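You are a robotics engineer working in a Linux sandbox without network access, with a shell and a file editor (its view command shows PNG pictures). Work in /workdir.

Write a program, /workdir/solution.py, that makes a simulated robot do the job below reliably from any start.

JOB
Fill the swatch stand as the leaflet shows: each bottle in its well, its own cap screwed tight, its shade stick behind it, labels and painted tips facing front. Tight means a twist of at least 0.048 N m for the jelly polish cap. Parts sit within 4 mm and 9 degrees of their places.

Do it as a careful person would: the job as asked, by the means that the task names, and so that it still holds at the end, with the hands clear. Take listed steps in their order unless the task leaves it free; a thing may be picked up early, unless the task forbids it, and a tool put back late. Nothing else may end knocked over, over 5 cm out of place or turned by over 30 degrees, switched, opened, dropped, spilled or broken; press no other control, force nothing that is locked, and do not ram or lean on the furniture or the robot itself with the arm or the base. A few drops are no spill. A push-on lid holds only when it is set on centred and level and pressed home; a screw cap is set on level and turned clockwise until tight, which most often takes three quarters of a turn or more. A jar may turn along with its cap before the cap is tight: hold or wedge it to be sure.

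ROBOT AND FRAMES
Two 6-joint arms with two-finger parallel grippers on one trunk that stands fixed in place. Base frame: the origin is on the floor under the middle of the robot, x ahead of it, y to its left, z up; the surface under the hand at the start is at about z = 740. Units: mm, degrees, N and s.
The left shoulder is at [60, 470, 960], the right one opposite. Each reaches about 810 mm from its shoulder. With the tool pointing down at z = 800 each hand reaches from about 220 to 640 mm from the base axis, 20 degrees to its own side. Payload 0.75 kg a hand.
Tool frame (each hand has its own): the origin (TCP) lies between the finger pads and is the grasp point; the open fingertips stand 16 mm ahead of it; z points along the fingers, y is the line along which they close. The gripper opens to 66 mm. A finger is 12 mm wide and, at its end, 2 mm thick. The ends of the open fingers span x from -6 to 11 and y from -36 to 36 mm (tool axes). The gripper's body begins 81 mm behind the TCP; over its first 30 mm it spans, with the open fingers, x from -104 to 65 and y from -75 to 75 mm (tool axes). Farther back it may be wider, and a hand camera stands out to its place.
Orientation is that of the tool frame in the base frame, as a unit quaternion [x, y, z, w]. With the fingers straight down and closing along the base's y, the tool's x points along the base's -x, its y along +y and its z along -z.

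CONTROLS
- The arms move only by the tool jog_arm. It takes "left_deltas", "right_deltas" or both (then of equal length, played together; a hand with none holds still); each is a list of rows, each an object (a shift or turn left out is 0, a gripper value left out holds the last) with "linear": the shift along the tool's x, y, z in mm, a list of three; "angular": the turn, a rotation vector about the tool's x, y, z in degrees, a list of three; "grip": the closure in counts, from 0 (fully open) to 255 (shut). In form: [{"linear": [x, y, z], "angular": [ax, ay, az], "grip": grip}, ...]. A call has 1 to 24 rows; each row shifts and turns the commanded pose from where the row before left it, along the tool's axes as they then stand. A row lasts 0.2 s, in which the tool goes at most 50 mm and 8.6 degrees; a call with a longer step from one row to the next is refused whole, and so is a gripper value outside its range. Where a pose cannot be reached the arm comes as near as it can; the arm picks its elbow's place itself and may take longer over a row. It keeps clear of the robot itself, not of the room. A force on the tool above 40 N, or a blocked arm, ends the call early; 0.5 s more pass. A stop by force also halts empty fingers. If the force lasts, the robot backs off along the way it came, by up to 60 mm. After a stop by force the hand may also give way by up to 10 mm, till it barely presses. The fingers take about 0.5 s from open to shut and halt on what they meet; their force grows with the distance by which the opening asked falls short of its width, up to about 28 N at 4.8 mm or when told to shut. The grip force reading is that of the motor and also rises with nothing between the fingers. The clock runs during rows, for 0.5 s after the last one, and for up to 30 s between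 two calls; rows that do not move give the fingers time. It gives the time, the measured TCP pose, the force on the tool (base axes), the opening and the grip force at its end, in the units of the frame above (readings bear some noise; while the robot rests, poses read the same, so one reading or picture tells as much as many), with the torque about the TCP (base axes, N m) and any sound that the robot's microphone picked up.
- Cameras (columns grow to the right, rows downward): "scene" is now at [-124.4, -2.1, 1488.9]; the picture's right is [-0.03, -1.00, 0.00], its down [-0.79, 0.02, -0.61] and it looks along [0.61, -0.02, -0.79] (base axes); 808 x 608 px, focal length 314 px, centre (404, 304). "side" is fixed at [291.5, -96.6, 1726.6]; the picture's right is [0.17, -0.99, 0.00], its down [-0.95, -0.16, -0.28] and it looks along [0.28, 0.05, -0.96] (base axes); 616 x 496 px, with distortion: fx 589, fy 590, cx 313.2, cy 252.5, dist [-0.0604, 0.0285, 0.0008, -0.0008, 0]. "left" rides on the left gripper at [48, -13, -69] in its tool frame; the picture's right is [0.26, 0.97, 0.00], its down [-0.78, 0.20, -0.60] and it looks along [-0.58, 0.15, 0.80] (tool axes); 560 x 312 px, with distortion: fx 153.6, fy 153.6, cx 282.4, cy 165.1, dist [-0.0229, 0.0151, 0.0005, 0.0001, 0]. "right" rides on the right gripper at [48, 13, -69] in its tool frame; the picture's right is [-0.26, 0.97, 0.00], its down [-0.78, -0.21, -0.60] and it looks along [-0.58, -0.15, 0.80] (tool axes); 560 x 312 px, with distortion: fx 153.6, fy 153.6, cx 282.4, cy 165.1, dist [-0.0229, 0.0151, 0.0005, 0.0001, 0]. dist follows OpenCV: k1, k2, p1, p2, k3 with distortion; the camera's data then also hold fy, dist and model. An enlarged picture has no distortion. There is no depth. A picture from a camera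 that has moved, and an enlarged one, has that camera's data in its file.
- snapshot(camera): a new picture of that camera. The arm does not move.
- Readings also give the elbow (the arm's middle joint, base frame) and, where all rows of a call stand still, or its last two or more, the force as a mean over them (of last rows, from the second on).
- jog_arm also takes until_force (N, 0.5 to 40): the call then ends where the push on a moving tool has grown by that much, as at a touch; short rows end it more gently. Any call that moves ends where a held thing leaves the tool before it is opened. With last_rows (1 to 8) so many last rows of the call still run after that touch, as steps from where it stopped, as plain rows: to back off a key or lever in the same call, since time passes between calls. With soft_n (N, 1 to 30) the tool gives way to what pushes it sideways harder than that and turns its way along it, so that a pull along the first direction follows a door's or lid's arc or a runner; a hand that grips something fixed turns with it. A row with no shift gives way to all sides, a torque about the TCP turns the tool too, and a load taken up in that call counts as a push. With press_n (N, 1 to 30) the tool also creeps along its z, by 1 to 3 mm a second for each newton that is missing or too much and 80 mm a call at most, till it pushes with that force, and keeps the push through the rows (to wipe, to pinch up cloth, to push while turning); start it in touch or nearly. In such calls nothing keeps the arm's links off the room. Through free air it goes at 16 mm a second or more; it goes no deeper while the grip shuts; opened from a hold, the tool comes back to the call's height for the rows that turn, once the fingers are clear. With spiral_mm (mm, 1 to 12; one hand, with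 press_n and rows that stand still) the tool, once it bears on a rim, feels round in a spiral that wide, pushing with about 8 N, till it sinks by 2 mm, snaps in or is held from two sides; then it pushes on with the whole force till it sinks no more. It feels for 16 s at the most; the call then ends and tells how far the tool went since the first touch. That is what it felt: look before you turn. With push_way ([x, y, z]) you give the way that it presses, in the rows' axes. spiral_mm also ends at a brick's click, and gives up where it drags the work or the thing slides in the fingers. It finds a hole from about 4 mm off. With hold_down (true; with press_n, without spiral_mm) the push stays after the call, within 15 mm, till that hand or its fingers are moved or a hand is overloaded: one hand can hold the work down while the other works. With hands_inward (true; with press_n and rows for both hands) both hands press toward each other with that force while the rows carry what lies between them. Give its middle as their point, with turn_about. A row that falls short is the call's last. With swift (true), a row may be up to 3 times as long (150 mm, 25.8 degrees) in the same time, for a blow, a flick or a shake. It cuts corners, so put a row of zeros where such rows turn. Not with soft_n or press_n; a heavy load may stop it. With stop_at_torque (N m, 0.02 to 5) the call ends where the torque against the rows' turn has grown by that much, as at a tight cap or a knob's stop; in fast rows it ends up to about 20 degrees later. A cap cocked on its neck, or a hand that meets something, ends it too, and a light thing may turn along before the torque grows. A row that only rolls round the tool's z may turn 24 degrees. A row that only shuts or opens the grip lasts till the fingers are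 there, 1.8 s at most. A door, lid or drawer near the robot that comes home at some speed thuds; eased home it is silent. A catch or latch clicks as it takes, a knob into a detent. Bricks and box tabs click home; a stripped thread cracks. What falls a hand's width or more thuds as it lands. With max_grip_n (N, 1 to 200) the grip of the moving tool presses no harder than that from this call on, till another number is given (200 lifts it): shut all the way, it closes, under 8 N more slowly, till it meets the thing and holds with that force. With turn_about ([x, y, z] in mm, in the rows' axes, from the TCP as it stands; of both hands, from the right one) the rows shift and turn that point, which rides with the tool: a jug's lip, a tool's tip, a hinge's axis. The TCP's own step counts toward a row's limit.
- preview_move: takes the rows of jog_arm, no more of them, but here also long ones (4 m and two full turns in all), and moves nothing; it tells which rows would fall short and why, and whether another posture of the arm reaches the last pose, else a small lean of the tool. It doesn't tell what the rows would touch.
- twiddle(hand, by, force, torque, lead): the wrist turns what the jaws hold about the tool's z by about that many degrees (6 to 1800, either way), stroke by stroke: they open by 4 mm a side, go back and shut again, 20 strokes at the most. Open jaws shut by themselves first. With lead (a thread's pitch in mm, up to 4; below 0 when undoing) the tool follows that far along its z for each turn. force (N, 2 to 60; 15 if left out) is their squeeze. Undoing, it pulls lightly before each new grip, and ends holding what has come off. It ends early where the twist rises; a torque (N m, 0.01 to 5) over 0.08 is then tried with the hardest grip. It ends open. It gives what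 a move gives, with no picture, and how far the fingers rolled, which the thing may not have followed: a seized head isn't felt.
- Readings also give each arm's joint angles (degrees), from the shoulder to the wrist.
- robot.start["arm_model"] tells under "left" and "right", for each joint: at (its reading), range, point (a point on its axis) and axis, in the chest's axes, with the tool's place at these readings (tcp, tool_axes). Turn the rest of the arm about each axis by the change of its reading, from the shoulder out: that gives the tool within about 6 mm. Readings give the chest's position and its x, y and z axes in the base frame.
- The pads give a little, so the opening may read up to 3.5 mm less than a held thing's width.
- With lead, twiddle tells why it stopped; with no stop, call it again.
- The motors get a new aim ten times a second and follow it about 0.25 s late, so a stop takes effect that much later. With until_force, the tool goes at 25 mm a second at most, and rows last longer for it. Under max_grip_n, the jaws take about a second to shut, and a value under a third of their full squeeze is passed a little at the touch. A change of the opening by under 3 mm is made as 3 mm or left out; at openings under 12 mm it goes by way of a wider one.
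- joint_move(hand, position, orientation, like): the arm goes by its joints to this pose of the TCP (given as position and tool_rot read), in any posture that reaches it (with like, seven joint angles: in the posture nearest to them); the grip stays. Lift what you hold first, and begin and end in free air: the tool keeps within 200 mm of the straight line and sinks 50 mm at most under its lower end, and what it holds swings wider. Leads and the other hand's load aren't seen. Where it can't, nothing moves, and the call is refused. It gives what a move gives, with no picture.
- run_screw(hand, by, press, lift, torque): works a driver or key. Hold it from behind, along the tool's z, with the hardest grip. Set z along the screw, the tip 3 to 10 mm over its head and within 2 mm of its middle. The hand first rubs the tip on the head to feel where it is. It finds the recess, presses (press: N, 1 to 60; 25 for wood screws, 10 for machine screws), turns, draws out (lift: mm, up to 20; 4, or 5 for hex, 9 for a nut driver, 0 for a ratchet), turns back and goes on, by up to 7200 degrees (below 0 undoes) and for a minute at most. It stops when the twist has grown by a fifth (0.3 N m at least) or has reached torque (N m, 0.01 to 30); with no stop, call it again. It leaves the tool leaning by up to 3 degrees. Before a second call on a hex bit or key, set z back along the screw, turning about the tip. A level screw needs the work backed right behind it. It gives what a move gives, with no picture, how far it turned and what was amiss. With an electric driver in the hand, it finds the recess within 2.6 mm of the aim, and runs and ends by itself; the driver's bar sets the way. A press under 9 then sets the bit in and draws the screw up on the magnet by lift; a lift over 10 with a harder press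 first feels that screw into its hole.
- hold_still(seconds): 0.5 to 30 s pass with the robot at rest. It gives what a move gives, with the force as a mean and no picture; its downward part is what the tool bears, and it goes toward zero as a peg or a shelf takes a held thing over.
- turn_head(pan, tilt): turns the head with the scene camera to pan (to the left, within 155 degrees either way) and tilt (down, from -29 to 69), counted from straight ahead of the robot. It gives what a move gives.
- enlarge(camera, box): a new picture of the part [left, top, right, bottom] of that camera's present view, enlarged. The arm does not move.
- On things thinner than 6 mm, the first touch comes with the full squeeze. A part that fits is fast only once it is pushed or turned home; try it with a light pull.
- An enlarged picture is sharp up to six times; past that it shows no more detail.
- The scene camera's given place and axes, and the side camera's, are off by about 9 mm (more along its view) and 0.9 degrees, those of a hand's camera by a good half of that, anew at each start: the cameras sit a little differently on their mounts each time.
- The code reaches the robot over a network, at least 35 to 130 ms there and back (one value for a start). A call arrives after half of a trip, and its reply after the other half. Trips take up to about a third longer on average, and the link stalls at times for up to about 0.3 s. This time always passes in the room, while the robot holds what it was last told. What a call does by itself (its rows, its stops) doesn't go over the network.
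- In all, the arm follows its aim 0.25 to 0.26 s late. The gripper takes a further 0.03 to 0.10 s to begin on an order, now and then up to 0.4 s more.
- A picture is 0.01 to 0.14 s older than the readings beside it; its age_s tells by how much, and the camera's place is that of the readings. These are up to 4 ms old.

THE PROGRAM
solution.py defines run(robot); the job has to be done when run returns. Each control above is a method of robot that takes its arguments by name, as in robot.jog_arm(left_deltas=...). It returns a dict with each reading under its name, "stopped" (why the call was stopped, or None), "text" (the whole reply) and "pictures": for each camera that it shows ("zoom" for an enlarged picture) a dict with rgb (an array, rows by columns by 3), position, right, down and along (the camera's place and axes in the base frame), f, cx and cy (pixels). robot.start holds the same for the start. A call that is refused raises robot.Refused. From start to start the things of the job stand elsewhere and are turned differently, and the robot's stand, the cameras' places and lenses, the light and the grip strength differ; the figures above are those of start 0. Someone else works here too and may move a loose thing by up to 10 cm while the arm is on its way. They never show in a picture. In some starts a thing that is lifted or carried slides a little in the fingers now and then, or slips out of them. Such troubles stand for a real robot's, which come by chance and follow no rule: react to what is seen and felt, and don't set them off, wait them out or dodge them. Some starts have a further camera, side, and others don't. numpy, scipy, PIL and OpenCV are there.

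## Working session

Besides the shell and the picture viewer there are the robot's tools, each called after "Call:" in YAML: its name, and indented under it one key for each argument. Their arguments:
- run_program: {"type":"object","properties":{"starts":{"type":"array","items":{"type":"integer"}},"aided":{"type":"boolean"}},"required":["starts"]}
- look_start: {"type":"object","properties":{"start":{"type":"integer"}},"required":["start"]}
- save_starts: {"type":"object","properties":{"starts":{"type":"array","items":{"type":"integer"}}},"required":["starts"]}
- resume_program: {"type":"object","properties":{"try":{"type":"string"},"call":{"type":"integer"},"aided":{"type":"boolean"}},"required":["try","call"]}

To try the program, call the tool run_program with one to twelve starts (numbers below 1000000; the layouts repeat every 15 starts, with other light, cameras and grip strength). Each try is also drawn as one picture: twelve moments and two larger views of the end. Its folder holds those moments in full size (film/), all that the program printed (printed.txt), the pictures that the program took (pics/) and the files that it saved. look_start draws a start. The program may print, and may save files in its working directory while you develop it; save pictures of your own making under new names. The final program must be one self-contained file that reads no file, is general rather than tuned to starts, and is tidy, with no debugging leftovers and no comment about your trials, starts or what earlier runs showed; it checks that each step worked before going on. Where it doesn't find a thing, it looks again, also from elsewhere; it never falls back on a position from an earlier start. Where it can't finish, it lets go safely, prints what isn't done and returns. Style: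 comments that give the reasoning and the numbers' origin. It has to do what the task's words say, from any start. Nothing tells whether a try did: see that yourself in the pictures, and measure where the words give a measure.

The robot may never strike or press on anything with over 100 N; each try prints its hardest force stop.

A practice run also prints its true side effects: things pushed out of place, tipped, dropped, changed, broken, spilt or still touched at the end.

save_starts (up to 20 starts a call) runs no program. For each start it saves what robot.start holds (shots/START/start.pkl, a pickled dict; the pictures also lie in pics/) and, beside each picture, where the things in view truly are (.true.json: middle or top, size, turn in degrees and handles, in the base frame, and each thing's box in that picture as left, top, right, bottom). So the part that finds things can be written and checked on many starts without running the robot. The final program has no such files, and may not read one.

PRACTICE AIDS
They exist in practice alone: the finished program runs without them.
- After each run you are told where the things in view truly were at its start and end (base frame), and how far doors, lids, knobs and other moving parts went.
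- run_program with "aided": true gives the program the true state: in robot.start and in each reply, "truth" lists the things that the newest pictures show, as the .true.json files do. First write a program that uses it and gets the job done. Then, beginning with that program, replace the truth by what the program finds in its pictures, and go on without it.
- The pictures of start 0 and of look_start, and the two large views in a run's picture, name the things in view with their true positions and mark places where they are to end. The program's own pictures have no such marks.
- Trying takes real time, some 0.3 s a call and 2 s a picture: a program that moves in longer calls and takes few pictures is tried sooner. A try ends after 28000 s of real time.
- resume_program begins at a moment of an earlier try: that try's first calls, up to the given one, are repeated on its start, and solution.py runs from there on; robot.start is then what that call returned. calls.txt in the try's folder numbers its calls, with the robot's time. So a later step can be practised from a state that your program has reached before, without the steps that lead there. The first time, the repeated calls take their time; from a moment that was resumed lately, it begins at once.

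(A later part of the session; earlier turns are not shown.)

View /workdir/pics/a.png

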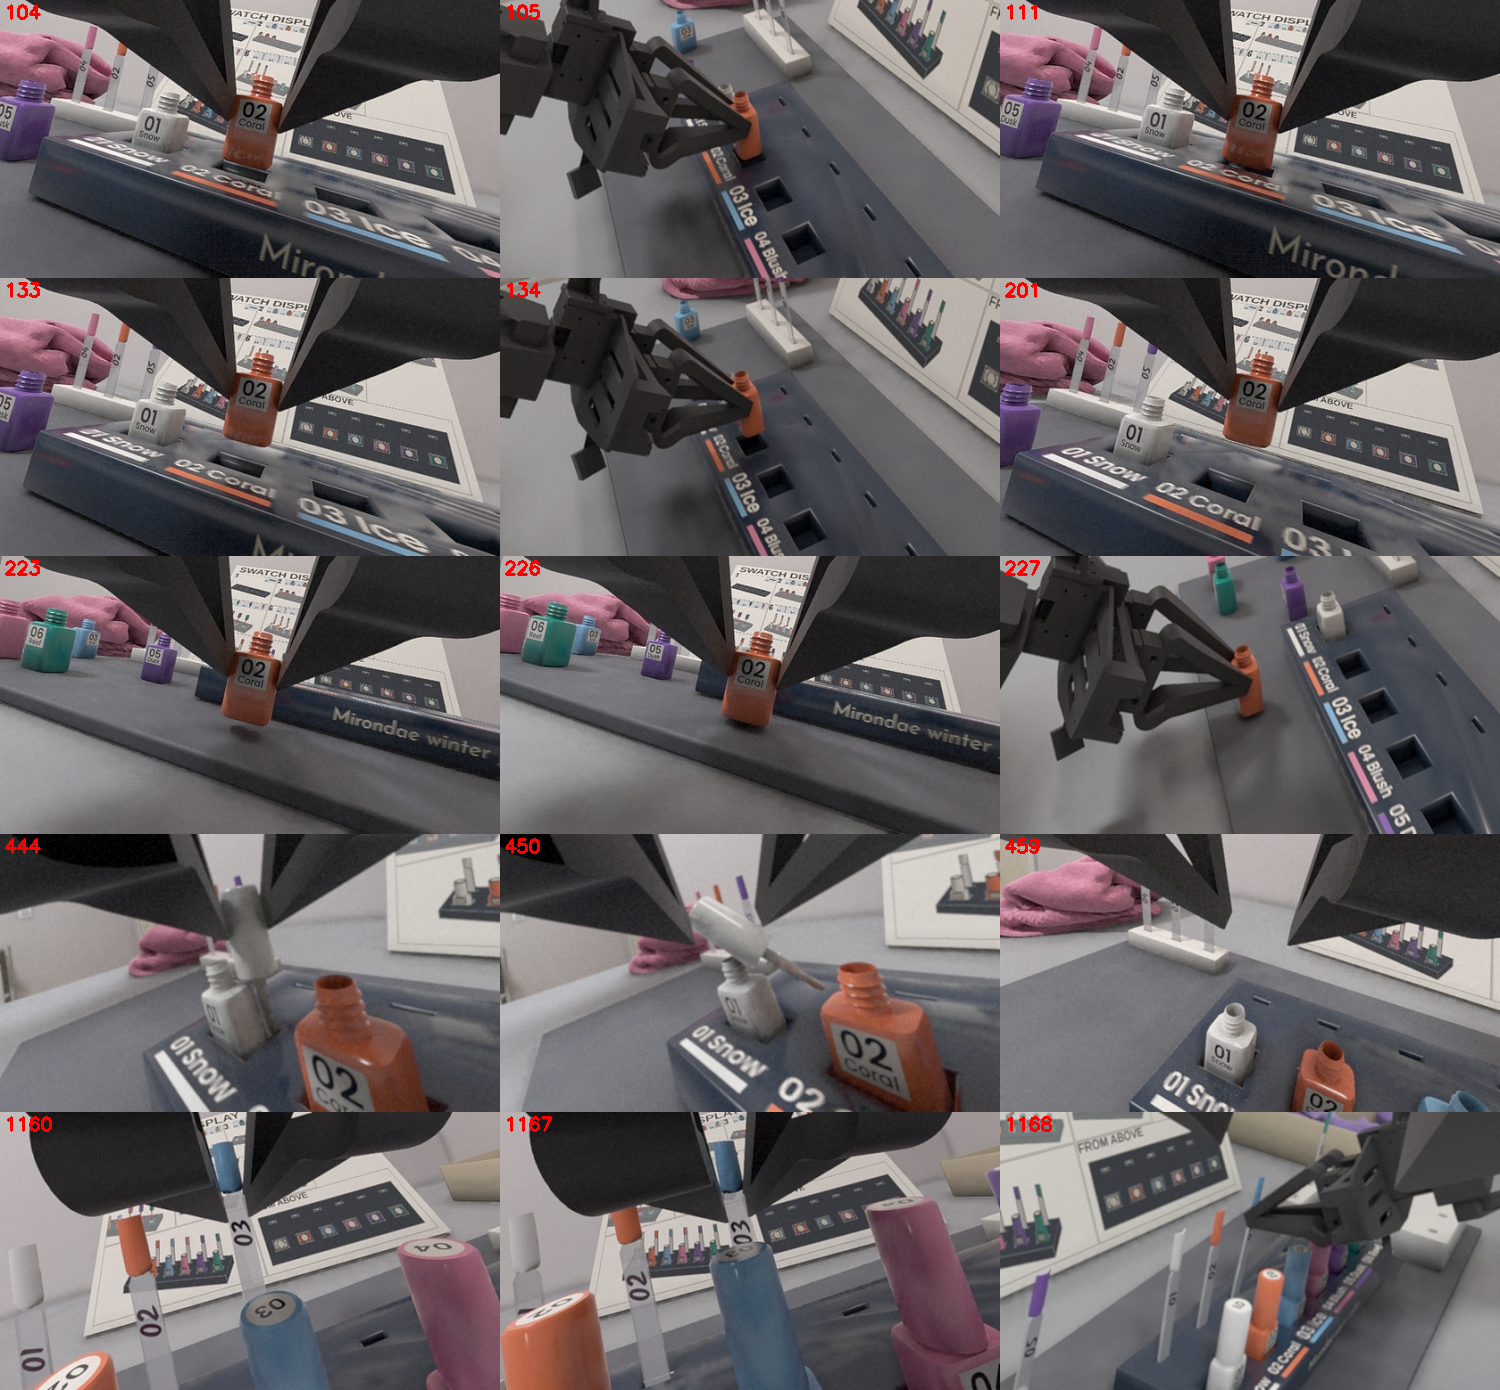

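```bash
cd /workdir; ls; ls src dev; wc -l src/*; diff <(cat src/[a-y]_*.py) final_v1.py | head -200
```

```text
dev
final_v1.py
pics
runs
shots
solution.py
src
src_old016
src_old032
src_old035
src_old036
src_old039
src_old041
start0
dev:
b1.py
cal0.py
cal1.pkl
cal1.py
cal1.txt
cal2.pkl
cal2.py
cal2.txt
cal3.pkl
cal3.py
cal4.py
cal5.pkl
cal5.py
callof.py
cmp.py
ctl0.py
devlib.py
dims.py
dims2.py
e1.py
e10.py
e11.py
e12.py
e2.py
e3.py
e4.py
e5.py
e6.py
e7.py
e8.py
e9.py
ed.py
f1.txt
f2.txt
fake.py
fing.py
h1.py
h2.py
kin.py
l1.py
l2.py
l3.py
l4.py
l5.py
l6.py
lag.py
lag2.py
lib.py
made.pkl
made100.pkl
made101.pkl
made102.pkl
made103.pkl
made104.pkl
made105.pkl
made106.pkl
made109.pkl
made110.pkl
made111.pkl
made112.pkl
made113.pkl
mk.sh
mkviews.py
mon.py
p1.py
p2.py
p3.py
p4.py
p5.py
p6.py
p7.py
pick.py
prim.py
q1.py
q2.py
r1.py
r2.py
r3.py
s0.py
s1.py
s10.py
s11.py
s12.py
s13.py
s14.py
s2.py
s3.py
s3b.py
s4.py
s5.py
s6.py
s7.py
s8.py
s9.py
scenes.py
sheet.py
steps.sh
sum.sh
t1.py
t2.py
t3.py
t4.py
t5.py
t6.py
t7.py
views.pkl
vis0.py
viz.py
x1.py
x10.py
x11.py
x12.py
x13.py
x14.py
x2.py
x3.py
x4.py
x5.py
x6.py
x7.py
x8.py
x9.py

src:
a_geom.py
b_model.py
c_vision.py
d_arm.py
e_world.py
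f_plan.py
g_work.py
   272 src/a_geom.py
   306 src/b_model.py
   251 src/c_vision.py
   247 src/d_arm.py
   414 src/e_world.py
    85 src/f_plan.py
   403 src/g_work.py
  1978 total
391,392c391,392
<     seats     (block, place) of the holes in which it may stand, its goal first; leans are the
<               ways in which it may lean in one, and play is the doubt of its pose beyond those
---
>     seats     (block, place) of the holes in which it may stand, its goal first; play is the
>               doubt of its pose in one
394d393
<     overreach how much farther back it is taken in a seat
404c403
<     stickers, leans, leeways, overreach = [], [HERE], [(HERE, 0)], 0
---
>     stickers, leeways = [], [(HERE, 0)]
450,453d448
<     @property
<     def seated(self):
<         return any(map(self.is_at, self.seat_poses))
< 
458,459c453
<                 misses = [twist_between(seat @ lean, frame, self.painted)[3:] for lean in self.leans]
<                 self.move_to(block, seat @ self.leans[np.linalg.norm(misses, axis=1).argmin()])
---
>                 self.move_to(block, seat)
535,536d528
<     # In a holder a touch can tip it back by 6 degrees, and to either side by 9.
<     leans = [motion(np.array([aside, back, 0, 0, 0, 0]), 8 * Z) for aside in (0, 4, -4, 8, -8) for back in (0, 6)]
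541,542d532
<     # These reach 6.5 mm past it, but in a slot it can tip back by 9 and so out of the fingers.
<     overreach = 3
569,571c559,560
<         fingers can reach round it. Its centre of mass stays 11 mm inside of that edge. The plan
<         ends 2 mm over the mat, since the fingers may meet the table first."""
<         jutting = [(pose(turn(yaw * Z) @ self.rests[0], (MAT_FRONT, middle + y, MAT_Z + 2.7)) @ shift(-58 * Z), 0)
---
>         fingers can reach round it. Its centre of mass stays 11 mm inside of that edge."""
>         jutting = [(pose(turn(yaw * Z) @ self.rests[0], (MAT_FRONT, middle + y, MAT_Z + 0.7)) @ shift(-58 * Z), 0)
662,671d650
<     @property
<     def scale(self):
<         """Pixels to the mm on the mat in the picture's middle; that may lie at the horizon."""
<         distance = np.linalg.norm(self.pose[:3, 3] - self.on_level(self.size / 2, MAT_Z))
<         return max(self.focal / distance, 0.4)
< 
<     def square(self, width):
<         """A square of pixels that is about width mm wide."""
<         return np.ones((1 + 2 * int(width * self.scale / 2),) * 2)
< 
1092,1099d1070
< def bulky(view, where=True):
<     """The pixels of coloured things beside the mat that are too wide (27 mm) to be parts."""
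<     ground = view.on_level(view.pixels, TABLE_Z)
<     beside = (abs(ground[..., 1]) > 312) | (ground[..., 0] < MAT_FRONT - 2)
<     coloured = ((view.colours[1] != 0) & beside & where).astype(np.uint8)
<     return cv2.morphologyEx(coloured, cv2.MORPH_OPEN, view.square(27))
< 
< 
1261a1233
>         beside = (abs(ground[..., 1]) > 312) | (ground[..., 0] < MAT_FRONT - 2)
1263c1235,1237
<         count, labels = cv2.connectedComponents(bulky(view, near))
---
>         coloured = ((view.colours[1] != 0) & beside & near).astype(np.uint8)
>         coloured = cv2.morphologyEx(coloured, cv2.MORPH_OPEN, np.ones((17, 17)))    # 27 mm: no part
>         count, labels = cv2.connectedComponents(coloured)
1342c1316
<         if not part.seated and gap(part.shapes, self.obstacles(part), 0) < -3:
---
>         if not any(map(part.is_at, part.seat_poses)) and gap(part.shapes, self.obstacles(part), 0) < -3:
1348c1322
<     def unlike_surroundings(self, part, view):
---
>     def unlike_surroundings(self, part, view, scale):
1355,1356c1329,1330
<             bare = cv2.erode((region & ~taken).astype(np.float32), view.square(5))
<             usual, share = (cv2.blur(image, view.square(70).shape) for image in (grey * bare, bare))
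---
>             bare = cv2.erode((region & ~taken).astype(np.float32), np.ones((int(5 * scale),) * 2))
>             usual, share = (cv2.blur(image, (int(70 * scale),) * 2) for image in (grey * bare, bare))
1365a1340
>         scale = view.focal / np.linalg.norm(view.pose[:3, 3] - view.on_level(view.size / 2, MAT_Z))
1370d1344
<         mask *= 1 - cv2.dilate(bulky(view), view.square(20))        # such as the floor beside the table
1372,1375c1346,1349
<             mask *= self.unlike_surroundings(part, view)
<         blobs = cv2.GaussianBlur(mask, (0, 0), 5 * view.scale) - cv2.blur(mask, view.square(60).shape)
<         peaks = np.argwhere((blobs > 0.15) & (blobs == cv2.dilate(blobs, view.square(14))))
<         nudges = grid(range(-8, 9, 2), range(-8, 9, 2), [0])[:, None, :2] * view.scale
---
>             mask = mask * self.unlike_surroundings(part, view, scale)
>         blobs = cv2.GaussianBlur(mask, (0, 0), 5 * scale) - cv2.blur(mask, (int(60 * scale),) * 2)
>         peaks = np.argwhere((blobs > 0.15) & (blobs == cv2.dilate(blobs, np.ones((int(14 * scale),) * 2))))
>         nudges = grid(range(-8, 9, 2), range(-8, 9, 2), [0])[:, None, :2] * scale
1412,1414c1386
<                 free = [seat for seat in part.seat_poses
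<                         if not any(other.is_at(seat) for other in self.parts if other is not part)]
<                 guesses = [seat @ lean for lean in part.leans for seat in free]
---
>                 guesses = [seat for seat in part.seat_poses if not any(other.is_at(seat) for other in self.parts)]
1678,1679c1650
<         planned, part.last_grasp = part.pose, grasp
<         tool = shift(part.seated * part.overreach * X) @ inverse(part.pose) @ frame @ grasp.tool
---
>         planned, tool, part.last_grasp = part.pose, inverse(part.pose) @ frame @ grasp.tool, grasp
1696,1697d1666
<         if part.seated and arm.hand.opening < 5:
<             arm.line(backed(arm.tool, 30))      # it may now lean on their outside, where opening would shove it
1769c1738
<         arm.sink(apply(part.pose, part.middle), (part.pose - frame)[2, 3] + (10 if isinstance(part, Bottle) else 4))
---
>         arm.sink(apply(part.pose, part.middle), (part.pose - frame)[2, 3] + (10 if isinstance(part, Bottle) else 2))
```

```bash
cd /workdir; cat src/g_work.py
```

```text
# --------------------------------------------------------------------------------------
# The work
# --------------------------------------------------------------------------------------
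CARRYING_GRIP = 24      # N; nearly all that the gripper has, since the pads are small
# The pads slip on a cap at about 0.0075 N m for each newton of grip, so this grip tightens it to
# some twice what is asked, and to no more. The torque's reading is about as noisy as the 0.048 N m
# asked, so it has to show half as much again, and counts only once the whole thread is turned.
TURNING_GRIP, TIGHT, THREAD = 16, 0.072, 600
# Where to aim, in tolerances, when a part misses its hole.
SEEKING = np.array([(0, 0), (0, 0), (-2, 0), (2, 0), (0, 0), (0, 1.5), (0, -1.5), (-4, 0), (4, 0)])


def way_out(tool):
    """The direction in which a hand comes and goes: back and up."""
    return unit(1.5 * Z - tool[:3, 2])


def backed(tool, distance):
    return shift(distance * way_out(tool)) @ tool


class Job:
    def __init__(self, robot):
        self.robot, self.world = robot, World(robot)
        self.arms, self.kit, self.finished = self.world.arms, self.world.kit, set()

    # ---- getting about
    def room(self, arm, tool):
        """The gap between a hand with its load and all else."""
        movers = hand_shapes(tool, arm.hand.opening)
        if arm.load:
            movers += [(solid, tool @ arm.load.place) for solid in arm.load.solids]
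        return gap(movers, self.world.obstacles() + self.world.fences())

    def travel(self, arm, end):
        """Swing to a tool pose, rising on the way as far as is needed to clear everything."""
        def raised(joints, height):
            tool = arm.tool_at(joints)
            tool = above(tool, max(height - tool[2, 3], 0))
            back = unit((apply(arm.base.pose, shoulder_of(arm.side)) - tool[:3, 3]) * (1, 1, 0))
            pulled = [arm.joints_for(shift(pull * back) @ tool) for pull in range(0, 130, 10)]
            return next((j for j in pulled if j[2] > min(joints[2], 35) - 1), pulled[-1]).clip(LOWEST, HIGHEST)

        def shortfall(stops):
            """How far the way falls short of a gap that widens to 18 mm away from its ends."""
            tools = [arm.tool_at(a + share * (b - a)) for a, b in zip([arm.joints] + stops, stops)
                     for share in np.linspace(0, 1, 2 + int(abs(b - a).max() / 3))]
            ends = [(tool[:3, 3], self.room(arm, tool)) for tool in (tools[0], tools[-1])]
            return max(min(18, *(room + 0.2 * np.linalg.norm(tool[:3, 3] - point) for point, room in ends))
                       - self.room(arm, tool) for tool in tools)

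        end, best = arm.joints_for(end).clip(LOWEST, HIGHEST), (np.inf, None)
        for height in (None, 80, 110, 140, 180, 220):
            stops = [end]
            if height:
                stops = [raised(joints, height) for joints in (arm.joints, end)
                         if arm.tool_at(joints)[2, 3] < height] + stops
            best = min(best, (shortfall(stops), stops), key=lambda way: way[0])
            if best[0] < 1.5:
                break
        arm.swing(*best[1])

    def park(self, but=None):
        """Take the arms aside, out of each other's way and of the head's view."""
        for arm in self.arms:
            if arm is not but and abs(arm.joints - arm.parked).max() > 8:
                self.travel(arm, arm.tool_at(arm.parked))
                arm.wake()
                arm.hand.loosen(spread(2, 5))       # so far from the working postures it misreads otherwise

    def look_round(self):
        self.park()
        self.world.survey()

    def begin(self):
        """Find everything, and learn from a few postures over the kit how the arms misread."""
        for arm in self.arms:
            arm.wake()
        for pan, tilt in ((0, 48), (8, 54), (-8, 42), (25, 48), (-25, 48)):
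            self.robot.turn_head(pan=pan, tilt=tilt)
            if self.world.find_kit():
                break
        else:
            raise Trouble('the kit is not in sight')
        self.world.survey()
        for arm in self.arms:
            for y in (250, 150, 330):
                self.travel(arm, arm.base.pose @ hand_pose((310, arm.side * y, 875), 0, -15))
                if self.world.calibrate_camera(arm):
                    break
            for x, y, z, yaw, tilt in ((-70, 110, 140, 0, 10), (-40, 70, 110, 0, 35),
                                       (-60, 130, 100, -35, 25), (-40, 220, 110, 10, 20)):
                self.travel(arm, hand_pose((x, arm.side * y, z), arm.side * yaw, tilt))
                self.world.hand_view(arm)
            self.park()

    # ---- taking and putting
    def take(self, part):
        """Take a part and lift it clear; or return at once if a closer look changes the plan."""
        arm, frame, grasp, _ = next_step(self.world, part)
        planned, part.last_grasp = part.pose, grasp
        tool = shift(part.seated * part.overreach * X) @ inverse(part.pose) @ frame @ grasp.tool
        self.park(but=arm)
        arm.open_to(grasp.width + SLACK)
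        self.travel(arm, backed(part.pose @ tool, 48))
        self.world.watch(part, arm, True)
        if np.linalg.norm(twist_between(planned, part.pose, part.middle) * (0.6, 0.6, 0.6, 1, 1, 1)) > 12:
            return
        arm.run_up(backed(part.pose @ tool, 20), PINCH, 22 * way_out(arm.tool))
        self.world.watch(part, arm)
        for _ in range(3):
            arm.run_up(part.pose @ tool, PINCH, 16 * way_out(arm.tool))
            self.world.choose(self.world.track(part, self.world.hand_view(arm, part)))     # the fingers may shade it
            if np.linalg.norm(twist_between(arm.tool, part.pose @ tool, PINCH)[3:] * (1, 1, 0.6)) < 1.5:
                break
        if gap(hand_shapes(part.pose @ tool, arm.hand.opening), part.bearer.shapes) < 0.5:
            arm.sink(apply(arm.tool, PINCH), 4)     # to be sure that the fingers touch the ground
        arm.shut(CARRYING_GRIP)
        if part.seated and arm.hand.opening < 5:
            arm.line(backed(arm.tool, 30))      # it may now lean on their outside, where opening would shove it
        if not grasp.width - 4 < arm.hand.opening < grasp.width + 2.5:
            raise Trouble(f'the fingers shut to {arm.hand.opening:.0f} mm on {part.name}, not to {grasp.width:.0f}')
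        if part.bearer is self.kit.stand:
            self.disturb_stand()
        part.move_to(arm.hand, part.pose)
        part.loosen(spread(*TAKEN, arm.tool[:3, :3]), apply(arm.tool, PINCH))
        part.final_grip, part.turned = grasp.final, 0
        self.finished.discard(part)
        arm.line(above(arm.tool, part.lift), 4)
        self.world.watch_load(arm)

    def disturb_stand(self):
        """Pushed on, the stand may have slid."""
        self.kit.stand.loosen(sliding(0.25, 0.8))

    def release(self, arm, frame):
        arm.load.lay(frame)
        arm.open_to(arm.hand.opening + SLACK)

    def lower(self, arm, frame, stride=3.0):
        """Bring the load to a pose. Where it meets something, each mm too far presses with 0.7 N."""
        arm.line(frame @ inverse(arm.load.place), stride)

    def hover(self, arm, frame, point, tolerance, tries):
        """Bring the load to a pose in free air, with most care for one point of it."""
        place = arm.load.place
        arm.settle(frame @ inverse(place), apply(place, point), 14 * Z, tolerance, tries)

    def enter(self, arm, spin, point, mouth, stout):
        """Lead a point of the load into the mouth of its goal: line it up just over that, and sink."""
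        def height():
            return apply(part.pose, point)[2] - mouth

        def over(aside, lift):
            goal = part.goal @ spin
            arc = arm.own_rates(apply(goal, point))[3:, 1]      # the way that it will sink
            return shift(np.r_[aside, mouth - apply(goal, point)[2]] + lift * arc / arc[2]) @ goal

        part = arm.load
        self.hover(arm, over((0, 0), 5), point, 99, 1)
        self.world.watch_load(arm, True)
        for aside in SEEKING * part.tolerance:
            self.hover(arm, over(aside, 2.5), point, np.r_[part.tolerance, 4], 4)
            for depth, rock in ((4, 0), (6, 1.4 * stout), (6, 1.4)):
                if height() > -3.2 and (stout or depth == 4 or abs(height()) > 0.7):
                    arm.sink(apply(part.pose, point), height() + depth, rock)
            self.disturb_stand()
            self.world.watch_load(arm, True)
            if height() < -2.8:
                return
            arm.sink(apply(part.pose, point), -7)
        raise Trouble(f'{part.name} does not go in')

    def insert(self, arm, spin):
        """Lead the load into its goal, mouth by mouth, and press it down."""
        part = arm.load
        for entry in part.entries:
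            self.enter(arm, spin, *entry)
        for height in (-1, -4):
            if part.pose[2, 3] > part.goal[2, 3] + 2.5:
                self.lower(arm, above(part.goal @ spin, height), 2.5)
        if part.pose[2, 3] > part.goal[2, 3] + 6:
            raise Trouble(f'{part.name} does not go all the way down')

    def land(self, arm, frame):
        """Bring the load down on a stage. Its height there is known only to some mm, and the shoulder
        may stick 4 mm short; a bottle let go from there may topple, so that is pressed down lightly."""
        part = arm.load
        for height, tries in ((7, 1), (3, 3)):
            self.hover(arm, above(frame, height), part.middle, (2, 2, 3), tries)
            self.world.watch_load(arm, True)
        arm.sink(apply(part.pose, part.middle), (part.pose - frame)[2, 3] + (10 if isinstance(part, Bottle) else 4))

    def put(self, part):
        """Carry a held part to its goal or to a stage, let go, and see that it stays there."""
        arm, target, _, final = next_step(self.world, part)
        spin = inverse(part.goal) @ target
        self.travel(arm, above(target, part.lift + 8 if final else 20) @ inverse(part.place))
        view = self.world.watch_load(arm, True)
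        if final:
            if view.shares.get(self.kit.stand) == 0:
                raise Trouble('the stand is not where it was thought to be')
            if isinstance(part, Cap):
                self.world.choose(self.world.track(part.bottle, view))
            self.insert(arm, spin)
            self.release(arm, part.goal)
            part.loosen(spread(0, (0, 0, 2)))
        else:
            self.land(arm, target)
            self.release(arm, part.pose)
        arm.line(backed(arm.tool, 22))
        self.world.watch(part, arm)
        arm.line(backed(arm.tool, 26), 10)
        if part.is_at(part.goal) and part.pose[2, 3] < part.goal[2, 3] + 3 and not isinstance(part, Cap):
            self.finished.add(part)

    def set_down(self, arm):
        """Leave a load that can't be brought to its place on the bare table."""
        part, spot = arm.load, apply(arm.base.pose, (350, arm.side * 150, 0))
        place = part.resting(part.pose[:3, :3], part.middle, spot, TABLE_Z)
        self.travel(arm, above(place, 25) @ inverse(part.place))
        self.lower(arm, place)
        self.release(arm, place)
        arm.line(backed(arm.tool, 45))

    def empty_hands(self):
        for arm in self.arms:
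            if arm.load:
                self.attempt(self.set_down, arm)

    # ---- screwing
    def plan_strokes(self, cap):
        """The arm, the grasp and the first and last yaw of the best stroke of up to 120 degrees. A
        long one saves time, but one that strains the arm would drag the stand about."""
        others, best = self.world.obstacles(cap, cap.bottle) + self.world.fences(), (-np.inf,)
        yaws = np.arange(150, -151, -10)
        for arm, tilt in product(self.arms, (20, 28, 36, 44, 52)):
            grasp = grasp_of(21, 0, tilt)
            tools = [pose(turn(yaw * Z), cap.goal[:3, 3]) @ grasp for yaw in yaws]
            costs = [cost if cost < 5 and gap(hand_shapes(tool, 16.4 + SLACK), others, 8) > 5 else np.inf
                     for tool, cost in zip(tools, strain(arm, np.array(tools)))]
            for first, steps in product(range(len(yaws) - 4), range(4, 13)):
                run = costs[first:first + steps + 1]
                merit = 10 * len(run) - tilt / 2 - 30 * max(run) - abs(yaws[first] - 5 * len(run)) / 20
                if merit > best[0]:
                    best = merit, arm, grasp, yaws[first], yaws[first + len(run) - 1]
        if len(best) == 1:
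            raise Trouble(f'there is no room to turn {cap.name}')
        return best[1:]

    def twist(self, arm):
        """The torque with which a hand turns clockwise about the vertical. It is read about the
        tool's own axis, since only that joint has little friction."""
        torques = []
        for _ in range(3):
            arm.read(self.robot.hold_still(seconds=0.5))
            torques.append(arm.torque)
        return np.mean(torques, 0) @ arm.reading[:3, 2] / arm.reading[2, 2]

    def tighten(self, cap):
        """Turn a cap stroke by stroke till the fingers slip on it twice with enough torque.
        The well holds the bottle."""
        def tool(yaw, offset=0):
            return pose(turn(yaw * Z), cap.goal[:3, 3] + offset) @ grasp

        def stroke(start, end, offsets):
            arm.follow([arm.joints_for(tool(start + share * (end - start), offsets(share)))
                        for share in eased(3 + int(abs(end - start) / 9))])

        def grip(yaw, force):
            arm.settle(tool(yaw), PINCH, 16 * Z, (1.2, 1.2, 2.5))
            arm.shut(force)
            if not 13 < arm.hand.opening < 18:
                raise Trouble(f'the fingers missed {cap.name}')

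        def let_go():
            arm.open_to(16.4 + SLACK)
            self.disturb_stand()
            cap.lay(cap.goal)
            bottle.lay(bottle.goal)
            bottle.loosen(sliding(8, 0))

        def bottle_yaw():
            """Look, with the fingers open round the cap or over it."""
            self.world.choose(self.world.track(bottle, self.world.watch(cap, arm)))
            return yaw_of(inverse(bottle.goal) @ bottle.pose)

        bottle = cap.bottle
        arm, grasp, first, last = self.plan_strokes(cap)
        self.park(but=arm)
        arm.open_to(16.4 + SLACK)
        self.travel(arm, tool(first, 30 * Z))
        firm = 0
        for _ in range(2 * THREAD // (first - last) + 2):
            bottle_yaw()
            grip(first, TURNING_GRIP if cap.turned < THREAD + 400 else 28)
            # Aiming lower follows the thread. Aiming at where the stand first stood keeps it there.
            push = np.r_[(WELLS[cap.shade] - bottle.goal[:3, 3])[:2].clip(-2, 2), -1.5]
            stroke(first, last, lambda share: share * push)
            cap.turned += first - last
            firm = firm + 1 if cap.turned >= THREAD and self.twist(arm) > TIGHT else 0
            if firm == 2:
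                break
            let_go()
            stroke(last, first, lambda share: 16 * min(5 * share, 1) * Z)
        else:
            raise Trouble(f'{cap.name} does not get tight')
        # The bottle has been turned to the end of its play in the well: turn it back to the middle.
        yaw, askew = last, -8
        for tries_left in (3, 2, 1, 0):
            stroke(yaw, yaw - askew, lambda share: 0)
            let_go()
            yaw, askew = yaw - askew, bottle_yaw()
            if abs(askew) < 3.5 or not tries_left:
                break
            grip(yaw, TURNING_GRIP)
        arm.line(above(arm.tool, 30))
        if abs(askew) > 7:
            raise Trouble(f'{bottle.name} does not face front')
        self.finished.add(cap)

    # ---- the whole
    def done(self, part):
        return part.is_at(part.goal) and part in self.finished

    def hunt(self, part):
        """Look from above, with the hands' cameras, for a part that the head can't see."""
        for arm in self.arms:
            self.park(but=arm)
            for x, y in product((-30, -150), (330, 200, 70)):
                self.travel(arm, hand_pose((x, arm.base.pose[1, 3] + arm.side * y, 150), 0, 0))
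                self.world.find([part], [self.world.hand_view(arm)])
                if part.bearer:
                    return
        raise Trouble(f'{part.name} is not in sight')

    def recover(self):
        """After a mishap: let go of nothing that is truly held, get clear, and look afresh."""
        for arm in self.arms:
            arm.jog([{}])
            if arm.load and arm.hand.opening < 5:
                arm.load.move_to(None)
            if not arm.load:
                arm.open_to(min(arm.hand.opening + SLACK, 36))
            if arm.tool[2, 3] < 130:
                arm.line(above(arm.tool, 40), 4)
        self.look_round()

    def advance(self, part):
        """Do the next step that a part needs."""
        if not part.bearer:
            self.hunt(part)
        elif not part.at_rest:
            self.put(part)
        elif isinstance(part, Cap) and part.is_at(part.goal):
            self.tighten(part)
        else:
            self.take(part)

    def attempt(self, step, *arguments):
        """Do a step, and tell whether it worked; if not, recover from it."""
        for recovering in range(4):
            try:
                self.recover() if recovering else step(*arguments)
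                return not recovering
            except (Trouble, self.robot.Refused) as trouble:
                print(f'Trying again, since {trouble}.')
        raise Trouble('the arms do not get clear')

    def finish(self, part):
        """Bring a part to its place, and after a mishap try again from how things then are."""
        mishaps = 0
        for _ in range(24):
            if self.done(part) or mishaps > 4 or isinstance(part, Cap) and not self.done(part.bottle):
                break
            if not self.attempt(self.advance, part):
                mishaps += 1
                part.failed_grasps.append(part.last_grasp)      # the grip may be to blame
                part.final_grip &= mishaps % 2 == 1
        self.empty_hands()

    def work(self):
        """Bottles, then caps, then sticks; what fails is tried again after the rest."""
        self.begin()
        for _ in range(3):
            for part in self.world.parts:
                self.finish(part)
            self.attempt(self.look_round)
            if all(map(self.done, self.world.parts)):
                break


def run(robot):
    job = Job(robot)
    for step in (job.work, job.empty_hands):
        try:
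            step()
        except (Trouble, robot.Refused) as trouble:
            print(f'Stopped, since {trouble}.')
    left = [part.name for part in job.world.parts if not job.done(part)]
    print('Not done: ' + ', '.join(left) if left else 'The stand is filled and the caps are tight.')
```

```bash
cd /workdir; cat src/d_arm.py src/f_plan.py
```

```text
# --------------------------------------------------------------------------------------
# The arm
# --------------------------------------------------------------------------------------
UPPER_ARM, ELBOW_BEND = math.hypot(60, 300), math.atan2(60, 300)
FOREARM, HAND = 300.0, 199.8        # link lengths, as in robot.start['arm_model']
# Joint ranges, a little inside of the told ones. The elbow stays off 11, where the arm is
# stretched, and the wrist's bend off zero, where its two rolls flip. A degree counts the more
# the farther it moves the hand.
LOWEST = np.array([-171, -100, 18, -171, 14, -171])
HIGHEST = np.array([171, 69, 174, 171, 120, 171])
WEIGHTS = np.array([2.5, 2.5, 0.7, 1, 1, 1])


class Trouble(Exception):
    """A step did not work out."""


def shoulder_of(side):
    return np.array([60, side * 470, 960])


def chain(side, joints):
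    """Tool pose in the base frame, and a point and the axis of each joint."""
    steps = ((-side * Z, shoulder_of(side)), (Y, (0, 0, 0)), (Y, (60, 0, 300)),
             (-side * Z, (0, 0, FOREARM)), (Y, (0, 0, 0)), (-side * Z, (0, 0, 0)))
    frame, points, axes = np.eye(4), [], []
    for (axis, offset), angle in zip(steps, joints):
        frame = frame @ pose(turn(axis * angle), offset)
        points.append(frame[:3, 3])
        axes.append(frame[:3, :3] @ axis)
    return frame @ shift(HAND * Z), np.array(points), np.array(axes)


def joints_of(side, tool):
    """The joint angles for tool poses in the base frame; out of reach, the arm is stretched."""
    x, y, z = np.moveaxis(tool[..., :3, 3] - HAND * tool[..., :3, 2] - shoulder_of(side), -1, 0)
    span = np.sqrt(x * x + y * y + z * z).clip(50, UPPER_ARM + FOREARM - 0.01)
    waist = np.arctan2(y, x)
    raised = np.arccos((UPPER_ARM ** 2 + span ** 2 - FOREARM ** 2) / (2 * UPPER_ARM * span))
    upper = np.arctan2(np.hypot(x, y), z) - raised
    fore = upper + np.arccos((span ** 2 - UPPER_ARM ** 2 - FOREARM ** 2) / (2 * UPPER_ARM * FOREARM))
    # The tool's x and z axes as seen from the forearm give the wrist's three angles.
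    ahead, aside, up = np.moveaxis(tool[..., :3, :3], (-2, -1), (0, 1))
    ahead, aside = np.cos(waist) * ahead + np.sin(waist) * aside, np.cos(waist) * aside - np.sin(waist) * ahead
    across, along = np.cos(fore) * ahead - np.sin(fore) * up, np.sin(fore) * ahead + np.cos(fore) * up
    return np.stack([-side * waist, upper - ELBOW_BEND, fore - upper + ELBOW_BEND,
                     -side * np.arctan2(aside[2], across[2]), np.arccos(along[2].clip(-1, 1)),
                     -side * np.arctan2(along[1], -along[0])], -1) / RAD


def eased(count):
    """Shares of a way that start and stop gently."""
    shares = np.arange(1, count + 1) / count
    return shares ** 2 * (3 - 2 * shares)


def glide(start, end, count):
    return [start + share * (end - start) for share in eased(count)]


class Hand(Body):
    """Its place on the wrist is what the joints' biases leave unexplained. That changes with the
    posture, so it fades as the arm moves on."""
    DOUBT = spread(0.25, 0.9)
    middle, opening = PINCH, 66

    def marks(self, view, screens):
        marks = np.concatenate([visible_marks(view, [solid], frame, [])
                                for solid, frame in finger_shapes(self.pose, self.opening, FINGER_ENDS)])
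        return marks[apply(inverse(self.pose), marks[:, 0])[:, 2] > -19]

    def fade(self, kept):
        self.place = between(HERE, self.place, kept)
        self.scale_doubt(kept)
        self.loosen((1 - kept ** 2) * self.DOUBT)
        self.belief.refresh()


class Arm(Body):
    """One arm. As a body it is the wrist, and its place is the bias of each joint's reading.

    A joint comes to rest off its command: by a sag, and by its friction against the way in which
    it last went (both measured in free air). The commands are sent ahead by these.
    """
    SAG = np.array([0, 1.03, 0.26, 0, 0.16, 0])
    FRICTION = np.array([0.14, 0.93, 0.34, 0.16, 0.26, 0.18])
    WEIGHT = np.array([0, 0.52, 0, 0, 0, 0])                    # more of both, times the shoulder's sine
    SMALLEST = np.array([0.03, 0.03, 0.06, 0.2, 0.1, 0.3])      # steps of about 0.3 mm at the fingers
    SMOOTH = np.array([0.45, 1.2, 1.5, 1.5, 1.5, 0.1])          # over shorter ways they move in jerks

    def __init__(self, robot, belief, name):
        self.robot, self.name, self.side = robot, name, 1 if name == 'left' else -1
        self.joints, self.ways, self.surplus = np.zeros((3, 6))
        super().__init__(Body(belief), np.zeros(6))
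        self.base, self.hand = self.bearer, Hand(self)
        belief.doubt[self.span, self.span] = np.diag(np.array([0.3, 1, 1.2, 3, 2, 2.5]) ** 2)
        self.read(robot.start)
        self.hand.fade(0)
        self.aim = None                         # the commanded pose, in the base frame
        mount = inverse(self.reading) @ camera_pose(robot.start['pictures'][name])
        self.camera = Camera(robot, name, self.hand, mount)
        # Parked, the hand is out of the way, and its camera looks along the stand from the side.
        self.parked = joints_of(self.side, hand_pose((450, self.side * 380, 1060), -self.side * 78, 47))

    def refresh(self):
        tool, self.points, self.axes = chain(self.side, self.joints + self.place)
        self.pose = self.bearer.pose @ tool

    def correct(self, change):
        self.place = self.place + change

    def own_rates(self, pivot):
        points, axes = apply(self.base.pose, self.points), self.axes @ self.base.pose[:3, :3].T
        return np.c_[axes, np.cross(axes, pivot - points) * RAD].T

    def read(self, reply):
        self.reading = pose(Rotation.from_quat(reply[self.name + '_tool_rot']).as_matrix(),
                            reply[self.name + '_position'])
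        # The joints read to 0.1 degrees, which is a millimetre at the hand; the position refines them.
        joints = np.delete(reply[self.name + '_joint angles'], 2)
        tool, points, axes = chain(self.side, joints)
        rates = np.cross(axes, tool[:3, 3] - points).T * RAD
        self.joints = joints + np.linalg.pinv(rates) @ (self.reading - tool)[:3, 3]
        self.hand.opening = reply[self.name + '_gripper_width']
        self.torque = np.array(reply[self.name + '_wrist_torque'])
        self.belief.refresh()

    @property
    def tool(self):
        return self.hand.pose

    @property
    def load(self):
        return next((body for body in self.belief.bodies if body.bearer is self.hand and body.solids), None)

    def tool_at(self, joints):
        return self.base.pose @ chain(self.side, joints + self.place)[0] @ self.hand.place

    def joints_for(self, tool):
        return joints_of(self.side, inverse(self.base.pose) @ tool @ inverse(self.hand.place)) - self.place

    def reserve(self, tool):
        """How far all joints stay within their ranges at tool poses."""
        joints = self.joints_for(tool)
        return (WEIGHTS * np.minimum(joints - LOWEST, HIGHEST - joints)).min(-1)

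    # ---- moving
    def wake(self):
        """Go to the parked pose by joint_move, since only then the commanded pose is known. It isn't
        at the start, and only roughly after a stop."""
        self.aim = chain(self.side, self.parked)[0]
        self.read(self.robot.joint_move(hand=self.name, position=self.aim[:3, 3].tolist(),
                                        orientation=Rotation.from_matrix(self.aim[:3, :3]).as_quat().tolist(),
                                        like=np.insert(self.parked, 2, 0).tolist()))
        self.hand.fade(0)

    def rows_to(self, aim):
        """Rows that take the command to aim, within a row's limits of 50 mm and 8.6 degrees. They
        are rounded as the robot rounds them, or the command would drift off unnoticed."""
        twist, rows = twist_between(self.aim, aim), []
        count = math.ceil(max(np.linalg.norm(twist[:3]) / 8, np.linalg.norm(twist[3:]) / 48, 1e-6))
        for k in range(count):
            step = inverse(self.aim) @ between(self.aim, aim, 1 / (count - k))
            linear, angular = step[:3, 3].round(1), turn_of(step).round(2)
            self.aim = self.aim @ pose(turn(angular), linear)
            rows.append({'linear': linear.tolist(), 'angular': angular.tolist()})
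        return rows

    def jog(self, rows, **options):
        for first in range(0, len(rows), 24):
            before = self.joints
            reply = self.robot.jog_arm(**{self.name + '_deltas': rows[first:first + 24]}, **options)
            self.read(reply)
            way = np.linalg.norm(self.joints - before) / 60
            self.hand.fade(math.exp(-0.03 - way - way ** 2))
            if reply['stopped']:
                self.aim, self.surplus = self.reading, np.zeros(6)
                raise Trouble(f'the {self.name} arm was {reply["stopped"]}')

    def command_for(self, joints):
        weight = self.WEIGHT * math.sin(joints[1] * RAD)
        return joints - self.SAG - 2 * weight + self.ways * (self.FRICTION + weight) + self.surplus

    def follow(self, path):
        """Go through joint angles, a row for each."""
        rows, passed = [], self.joints
        for joints in np.clip(path, LOWEST - 2, HIGHEST):
            moving = abs(joints - passed) > self.SMALLEST
            self.ways = np.where(moving, np.sign(joints - passed), self.ways)
            passed = np.where(moving, joints, passed)
            rows += self.rows_to(chain(self.side, self.command_for(joints))[0])
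        self.jog(rows + [{}])

    def swing(self, *stops):
        """Go from one set of joint angles to the next, at up to 150 mm and 35 degrees a second."""
        path, self.surplus = [self.joints], np.zeros(6)
        for joints in stops:
            distance = np.linalg.norm(twist_between(self.tool_at(path[-1]), self.tool_at(joints))[3:])
            path += glide(path[-1], joints, 2 + int(max(distance / 20, abs(joints - path[-1]).max() / 4.5)))
        self.follow(path[1:])

    def straight(self, start, end, stride):
        """The joint angles along a straight way between tool poses, about stride mm apart."""
        twist = twist_between(start, end)
        count = 2 + int(max(np.linalg.norm(twist[3:]) / stride, np.linalg.norm(twist[:3]) / 4))
        return [self.joints_for(between(start, end, share)) for share in eased(count)]

    def line(self, tool, stride=6.0):
        self.follow(self.straight(self.tool, tool, stride))

    def run_up(self, tool, point, away):
        """Come to a pose from a start that lies away from it, to within a millimetre. For that all
        joints have to run a fair way; so the start is also turned a little about a point of the hand.
        Half of what a joint then misses by is made up for from there on."""
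        end, pivot = self.joints_for(tool).clip(LOWEST, HIGHEST), apply(tool, point)
        turns = grid(range(-6, 7, 2), (-3, -1.5, 0, 1.5, 3), [0])[:, :2] @ np.array([Z, tool[:3, 1]])
        starts = np.array([motion(np.r_[turned, away], pivot) @ tool for turned in turns])
        merits = ((abs(self.joints_for(starts) - end) / self.SMOOTH).clip(0, 1).sum(1)
                  - 0.05 * np.linalg.norm(turns, axis=1) + self.reserve(starts).clip(None, 0))
        path = self.straight(self.tool, starts[merits.argmax()], 7)
        self.follow(path + path[-1:] + glide(path[-1], end, 4 + int(np.linalg.norm(away) / 6)))
        self.surplus = (self.surplus + (end - self.joints) / 2).clip(-1, 1)

    def settle(self, tool, point, away, tolerance, tries=3):
        """Run up till a point of the hand is within tolerance of its place, along x, y and z."""
        for _ in range(tries):
            self.run_up(tool, point, away)
            if np.linalg.norm(twist_between(self.tool, tool, point)[3:] / tolerance) < 1:
                break

    def sink(self, point, depth, rock=0):
        """Lower a point by the shoulder alone; that leaves the other joints where they were set.
        Waist and elbow may meanwhile rock it twice round a circle of rock mm, which frees it from a rim."""
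        rates, count = self.own_rates(point)[3:], 12 if rock else 4
        path = np.array(glide(self.joints, self.joints - np.eye(6)[1] * depth / rates[2, 1], count))
        angles = np.arange(1, count)[:, None] * math.pi / 3 + (0, math.pi / 2)
        path[:-1, [0, 2]] += rock * np.sin(angles) / np.linalg.norm(rates[:2, [0, 2]], axis=0)
        self.follow(path)

    def open_to(self, width):
        if abs(width - self.hand.opening) > 2:
            self.jog([{'grip': round(255 * (1 - min(width, 66) / 66))}])

    def shut(self, force):
        self.jog([{'grip': 255}], max_grip_n=force)


# --------------------------------------------------------------------------------------
# Planning: which arm takes a part, how, and where it is handed on
# --------------------------------------------------------------------------------------
SLACK = 13          # how much wider than a part the fingers open
LEG = 4             # the cost of one more carry
LAST_RESORT = 100   # the cost of letting a part topple
HAND_CORNERS = np.vstack([apply(frame, solid.corners) for solid, frame in hand_shapes(HERE, 30)])


def penalty(value, good, least):
    """A cost that grows as a value falls from good to least. Up to 3 below that it is a last resort."""
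    lack = np.maximum(least - value, 0)
    return np.where(lack > 3, np.inf, 3 * (np.maximum(good - value, 0) / (good - least)) ** 2 + 4 * lack)


def strain(arm, tools):
    """The cost of tool poses for an arm. The straighter its elbow, the less evenly it moves."""
    return penalty(arm.reserve(tools), 16, 0) + penalty(arm.joints_for(tools)[..., 2], 70, 17) * 1.5


def next_step(world, part):
    """The first step of the cheapest way to bring a part to its goal: the arm, the part's pose,
    the grasp, and whether that pose is the goal.

    Neither arm reaches all wells, and a turned part can't go in as it is taken, so a way may lead
    over stages. A step costs the more the nearer the arm comes to its joints' limits and the hand
    to other things; the latter is slow to work out, so that is done only along the way that
    looks best.
    """
    arms, mat = world.arms, world.kit.mat.pose
    holder = next((arm for arm in arms if arm.load is part), None)
    middle = arms[0].base.pose[1, 3]
    places = [(part.goal @ leeway, cost) for leeway, cost in part.leeways]
    places += [(mat @ place, LAST_RESORT) for place in part.topples(middle)]
    goals, ends = len(part.leeways), len(places)
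    places += [(mat @ place, cost) for place, cost in part.stages(middle)]
    grasps = list(part.grasps)
    if holder:
        grasps.append(Grasp(inverse(part.place), holder.hand.opening, np.inf, part.final_grip))
    else:
        places.append((part.pose, np.inf))
    frames = np.array([place for place, _ in places])[:, None] @ np.array(part.spins)
    tools = frames[:, :, None] @ np.array([grasp.tool for grasp in grasps])
    place_costs = np.array([cost for _, cost in places])
    failures = [sum(grasp is failed for failed in part.failed_grasps) for grasp in grasps]
    grasp_costs = np.array([grasp.cost for grasp in grasps]) + 1.5 * np.array(failures)
    costs = np.array([strain(arm, tools) for arm in arms])          # arm, place, spin, grasp
    costs[:, (tools[..., 2, :3] @ HAND_CORNERS.T).min(-1) + tools[..., 2, 3] < TABLE_Z - 3] = np.inf
    costs[:, :goals, :, [not grasp.final for grasp in grasps]] = np.inf
    costs[:, goals:ends, :, [grasp.tool[0, 2] > 0 for grasp in grasps]] = np.inf    # from the front: no need
    others, checked = world.obstacles(part) + world.fences(), {}

    def crowding(place, spin, grasp):
        room = gap(hand_shapes(tools[place, spin, grasp], grasps[grasp].width + SLACK), others)
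        if place >= goals and place_costs[place] < np.inf:       # a stage has to be free of all but table and mat
            room = min(room, gap([(solid, frames[place, spin]) for solid in part.solids], others[2:]) - 3)
        return penalty(room, 10, 0)

    while True:
        least, values = costs.min(2), np.where(np.arange(len(places)) < ends, 0, np.inf)
        for _ in range(3):
            setting = least + (values + place_costs)[:, None]
            taking = least + (setting.min(1) + grasp_costs + LEG)[:, None]
            values[ends:] = taking.min((0, 2))[ends:]
        steps, place = [], len(places) - 1
        while place >= ends and len(steps) < 8:
            if holder and not steps:
                arm, grasp = arms.index(holder), len(grasps) - 1
            else:
                arm, grasp = np.unravel_index(taking[:, place].argmin(), taking[:, place].shape)
                steps.append((arm, place, grasp))
            place = setting[arm, :, grasp].argmin()
            steps.append((arm, place, grasp))
            if setting[arm, place, grasp] == np.inf or least[steps[0]] == np.inf:
                raise Trouble(f'there is no way to bring {part.name} to its place')
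        steps = [(arm, (place, costs[arm, place, :, grasp].argmin(), grasp)) for arm, place, grasp in steps]
        fresh = {step for _, step in steps} - checked.keys()
        if not fresh:
            arm, (place, spin, grasp) = steps[0]
            return arms[arm], frames[place, spin], grasps[grasp], place < goals
        for step in fresh:
            checked[step] = crowding(*step)
            costs[(slice(None), *step)] += checked[step]
```

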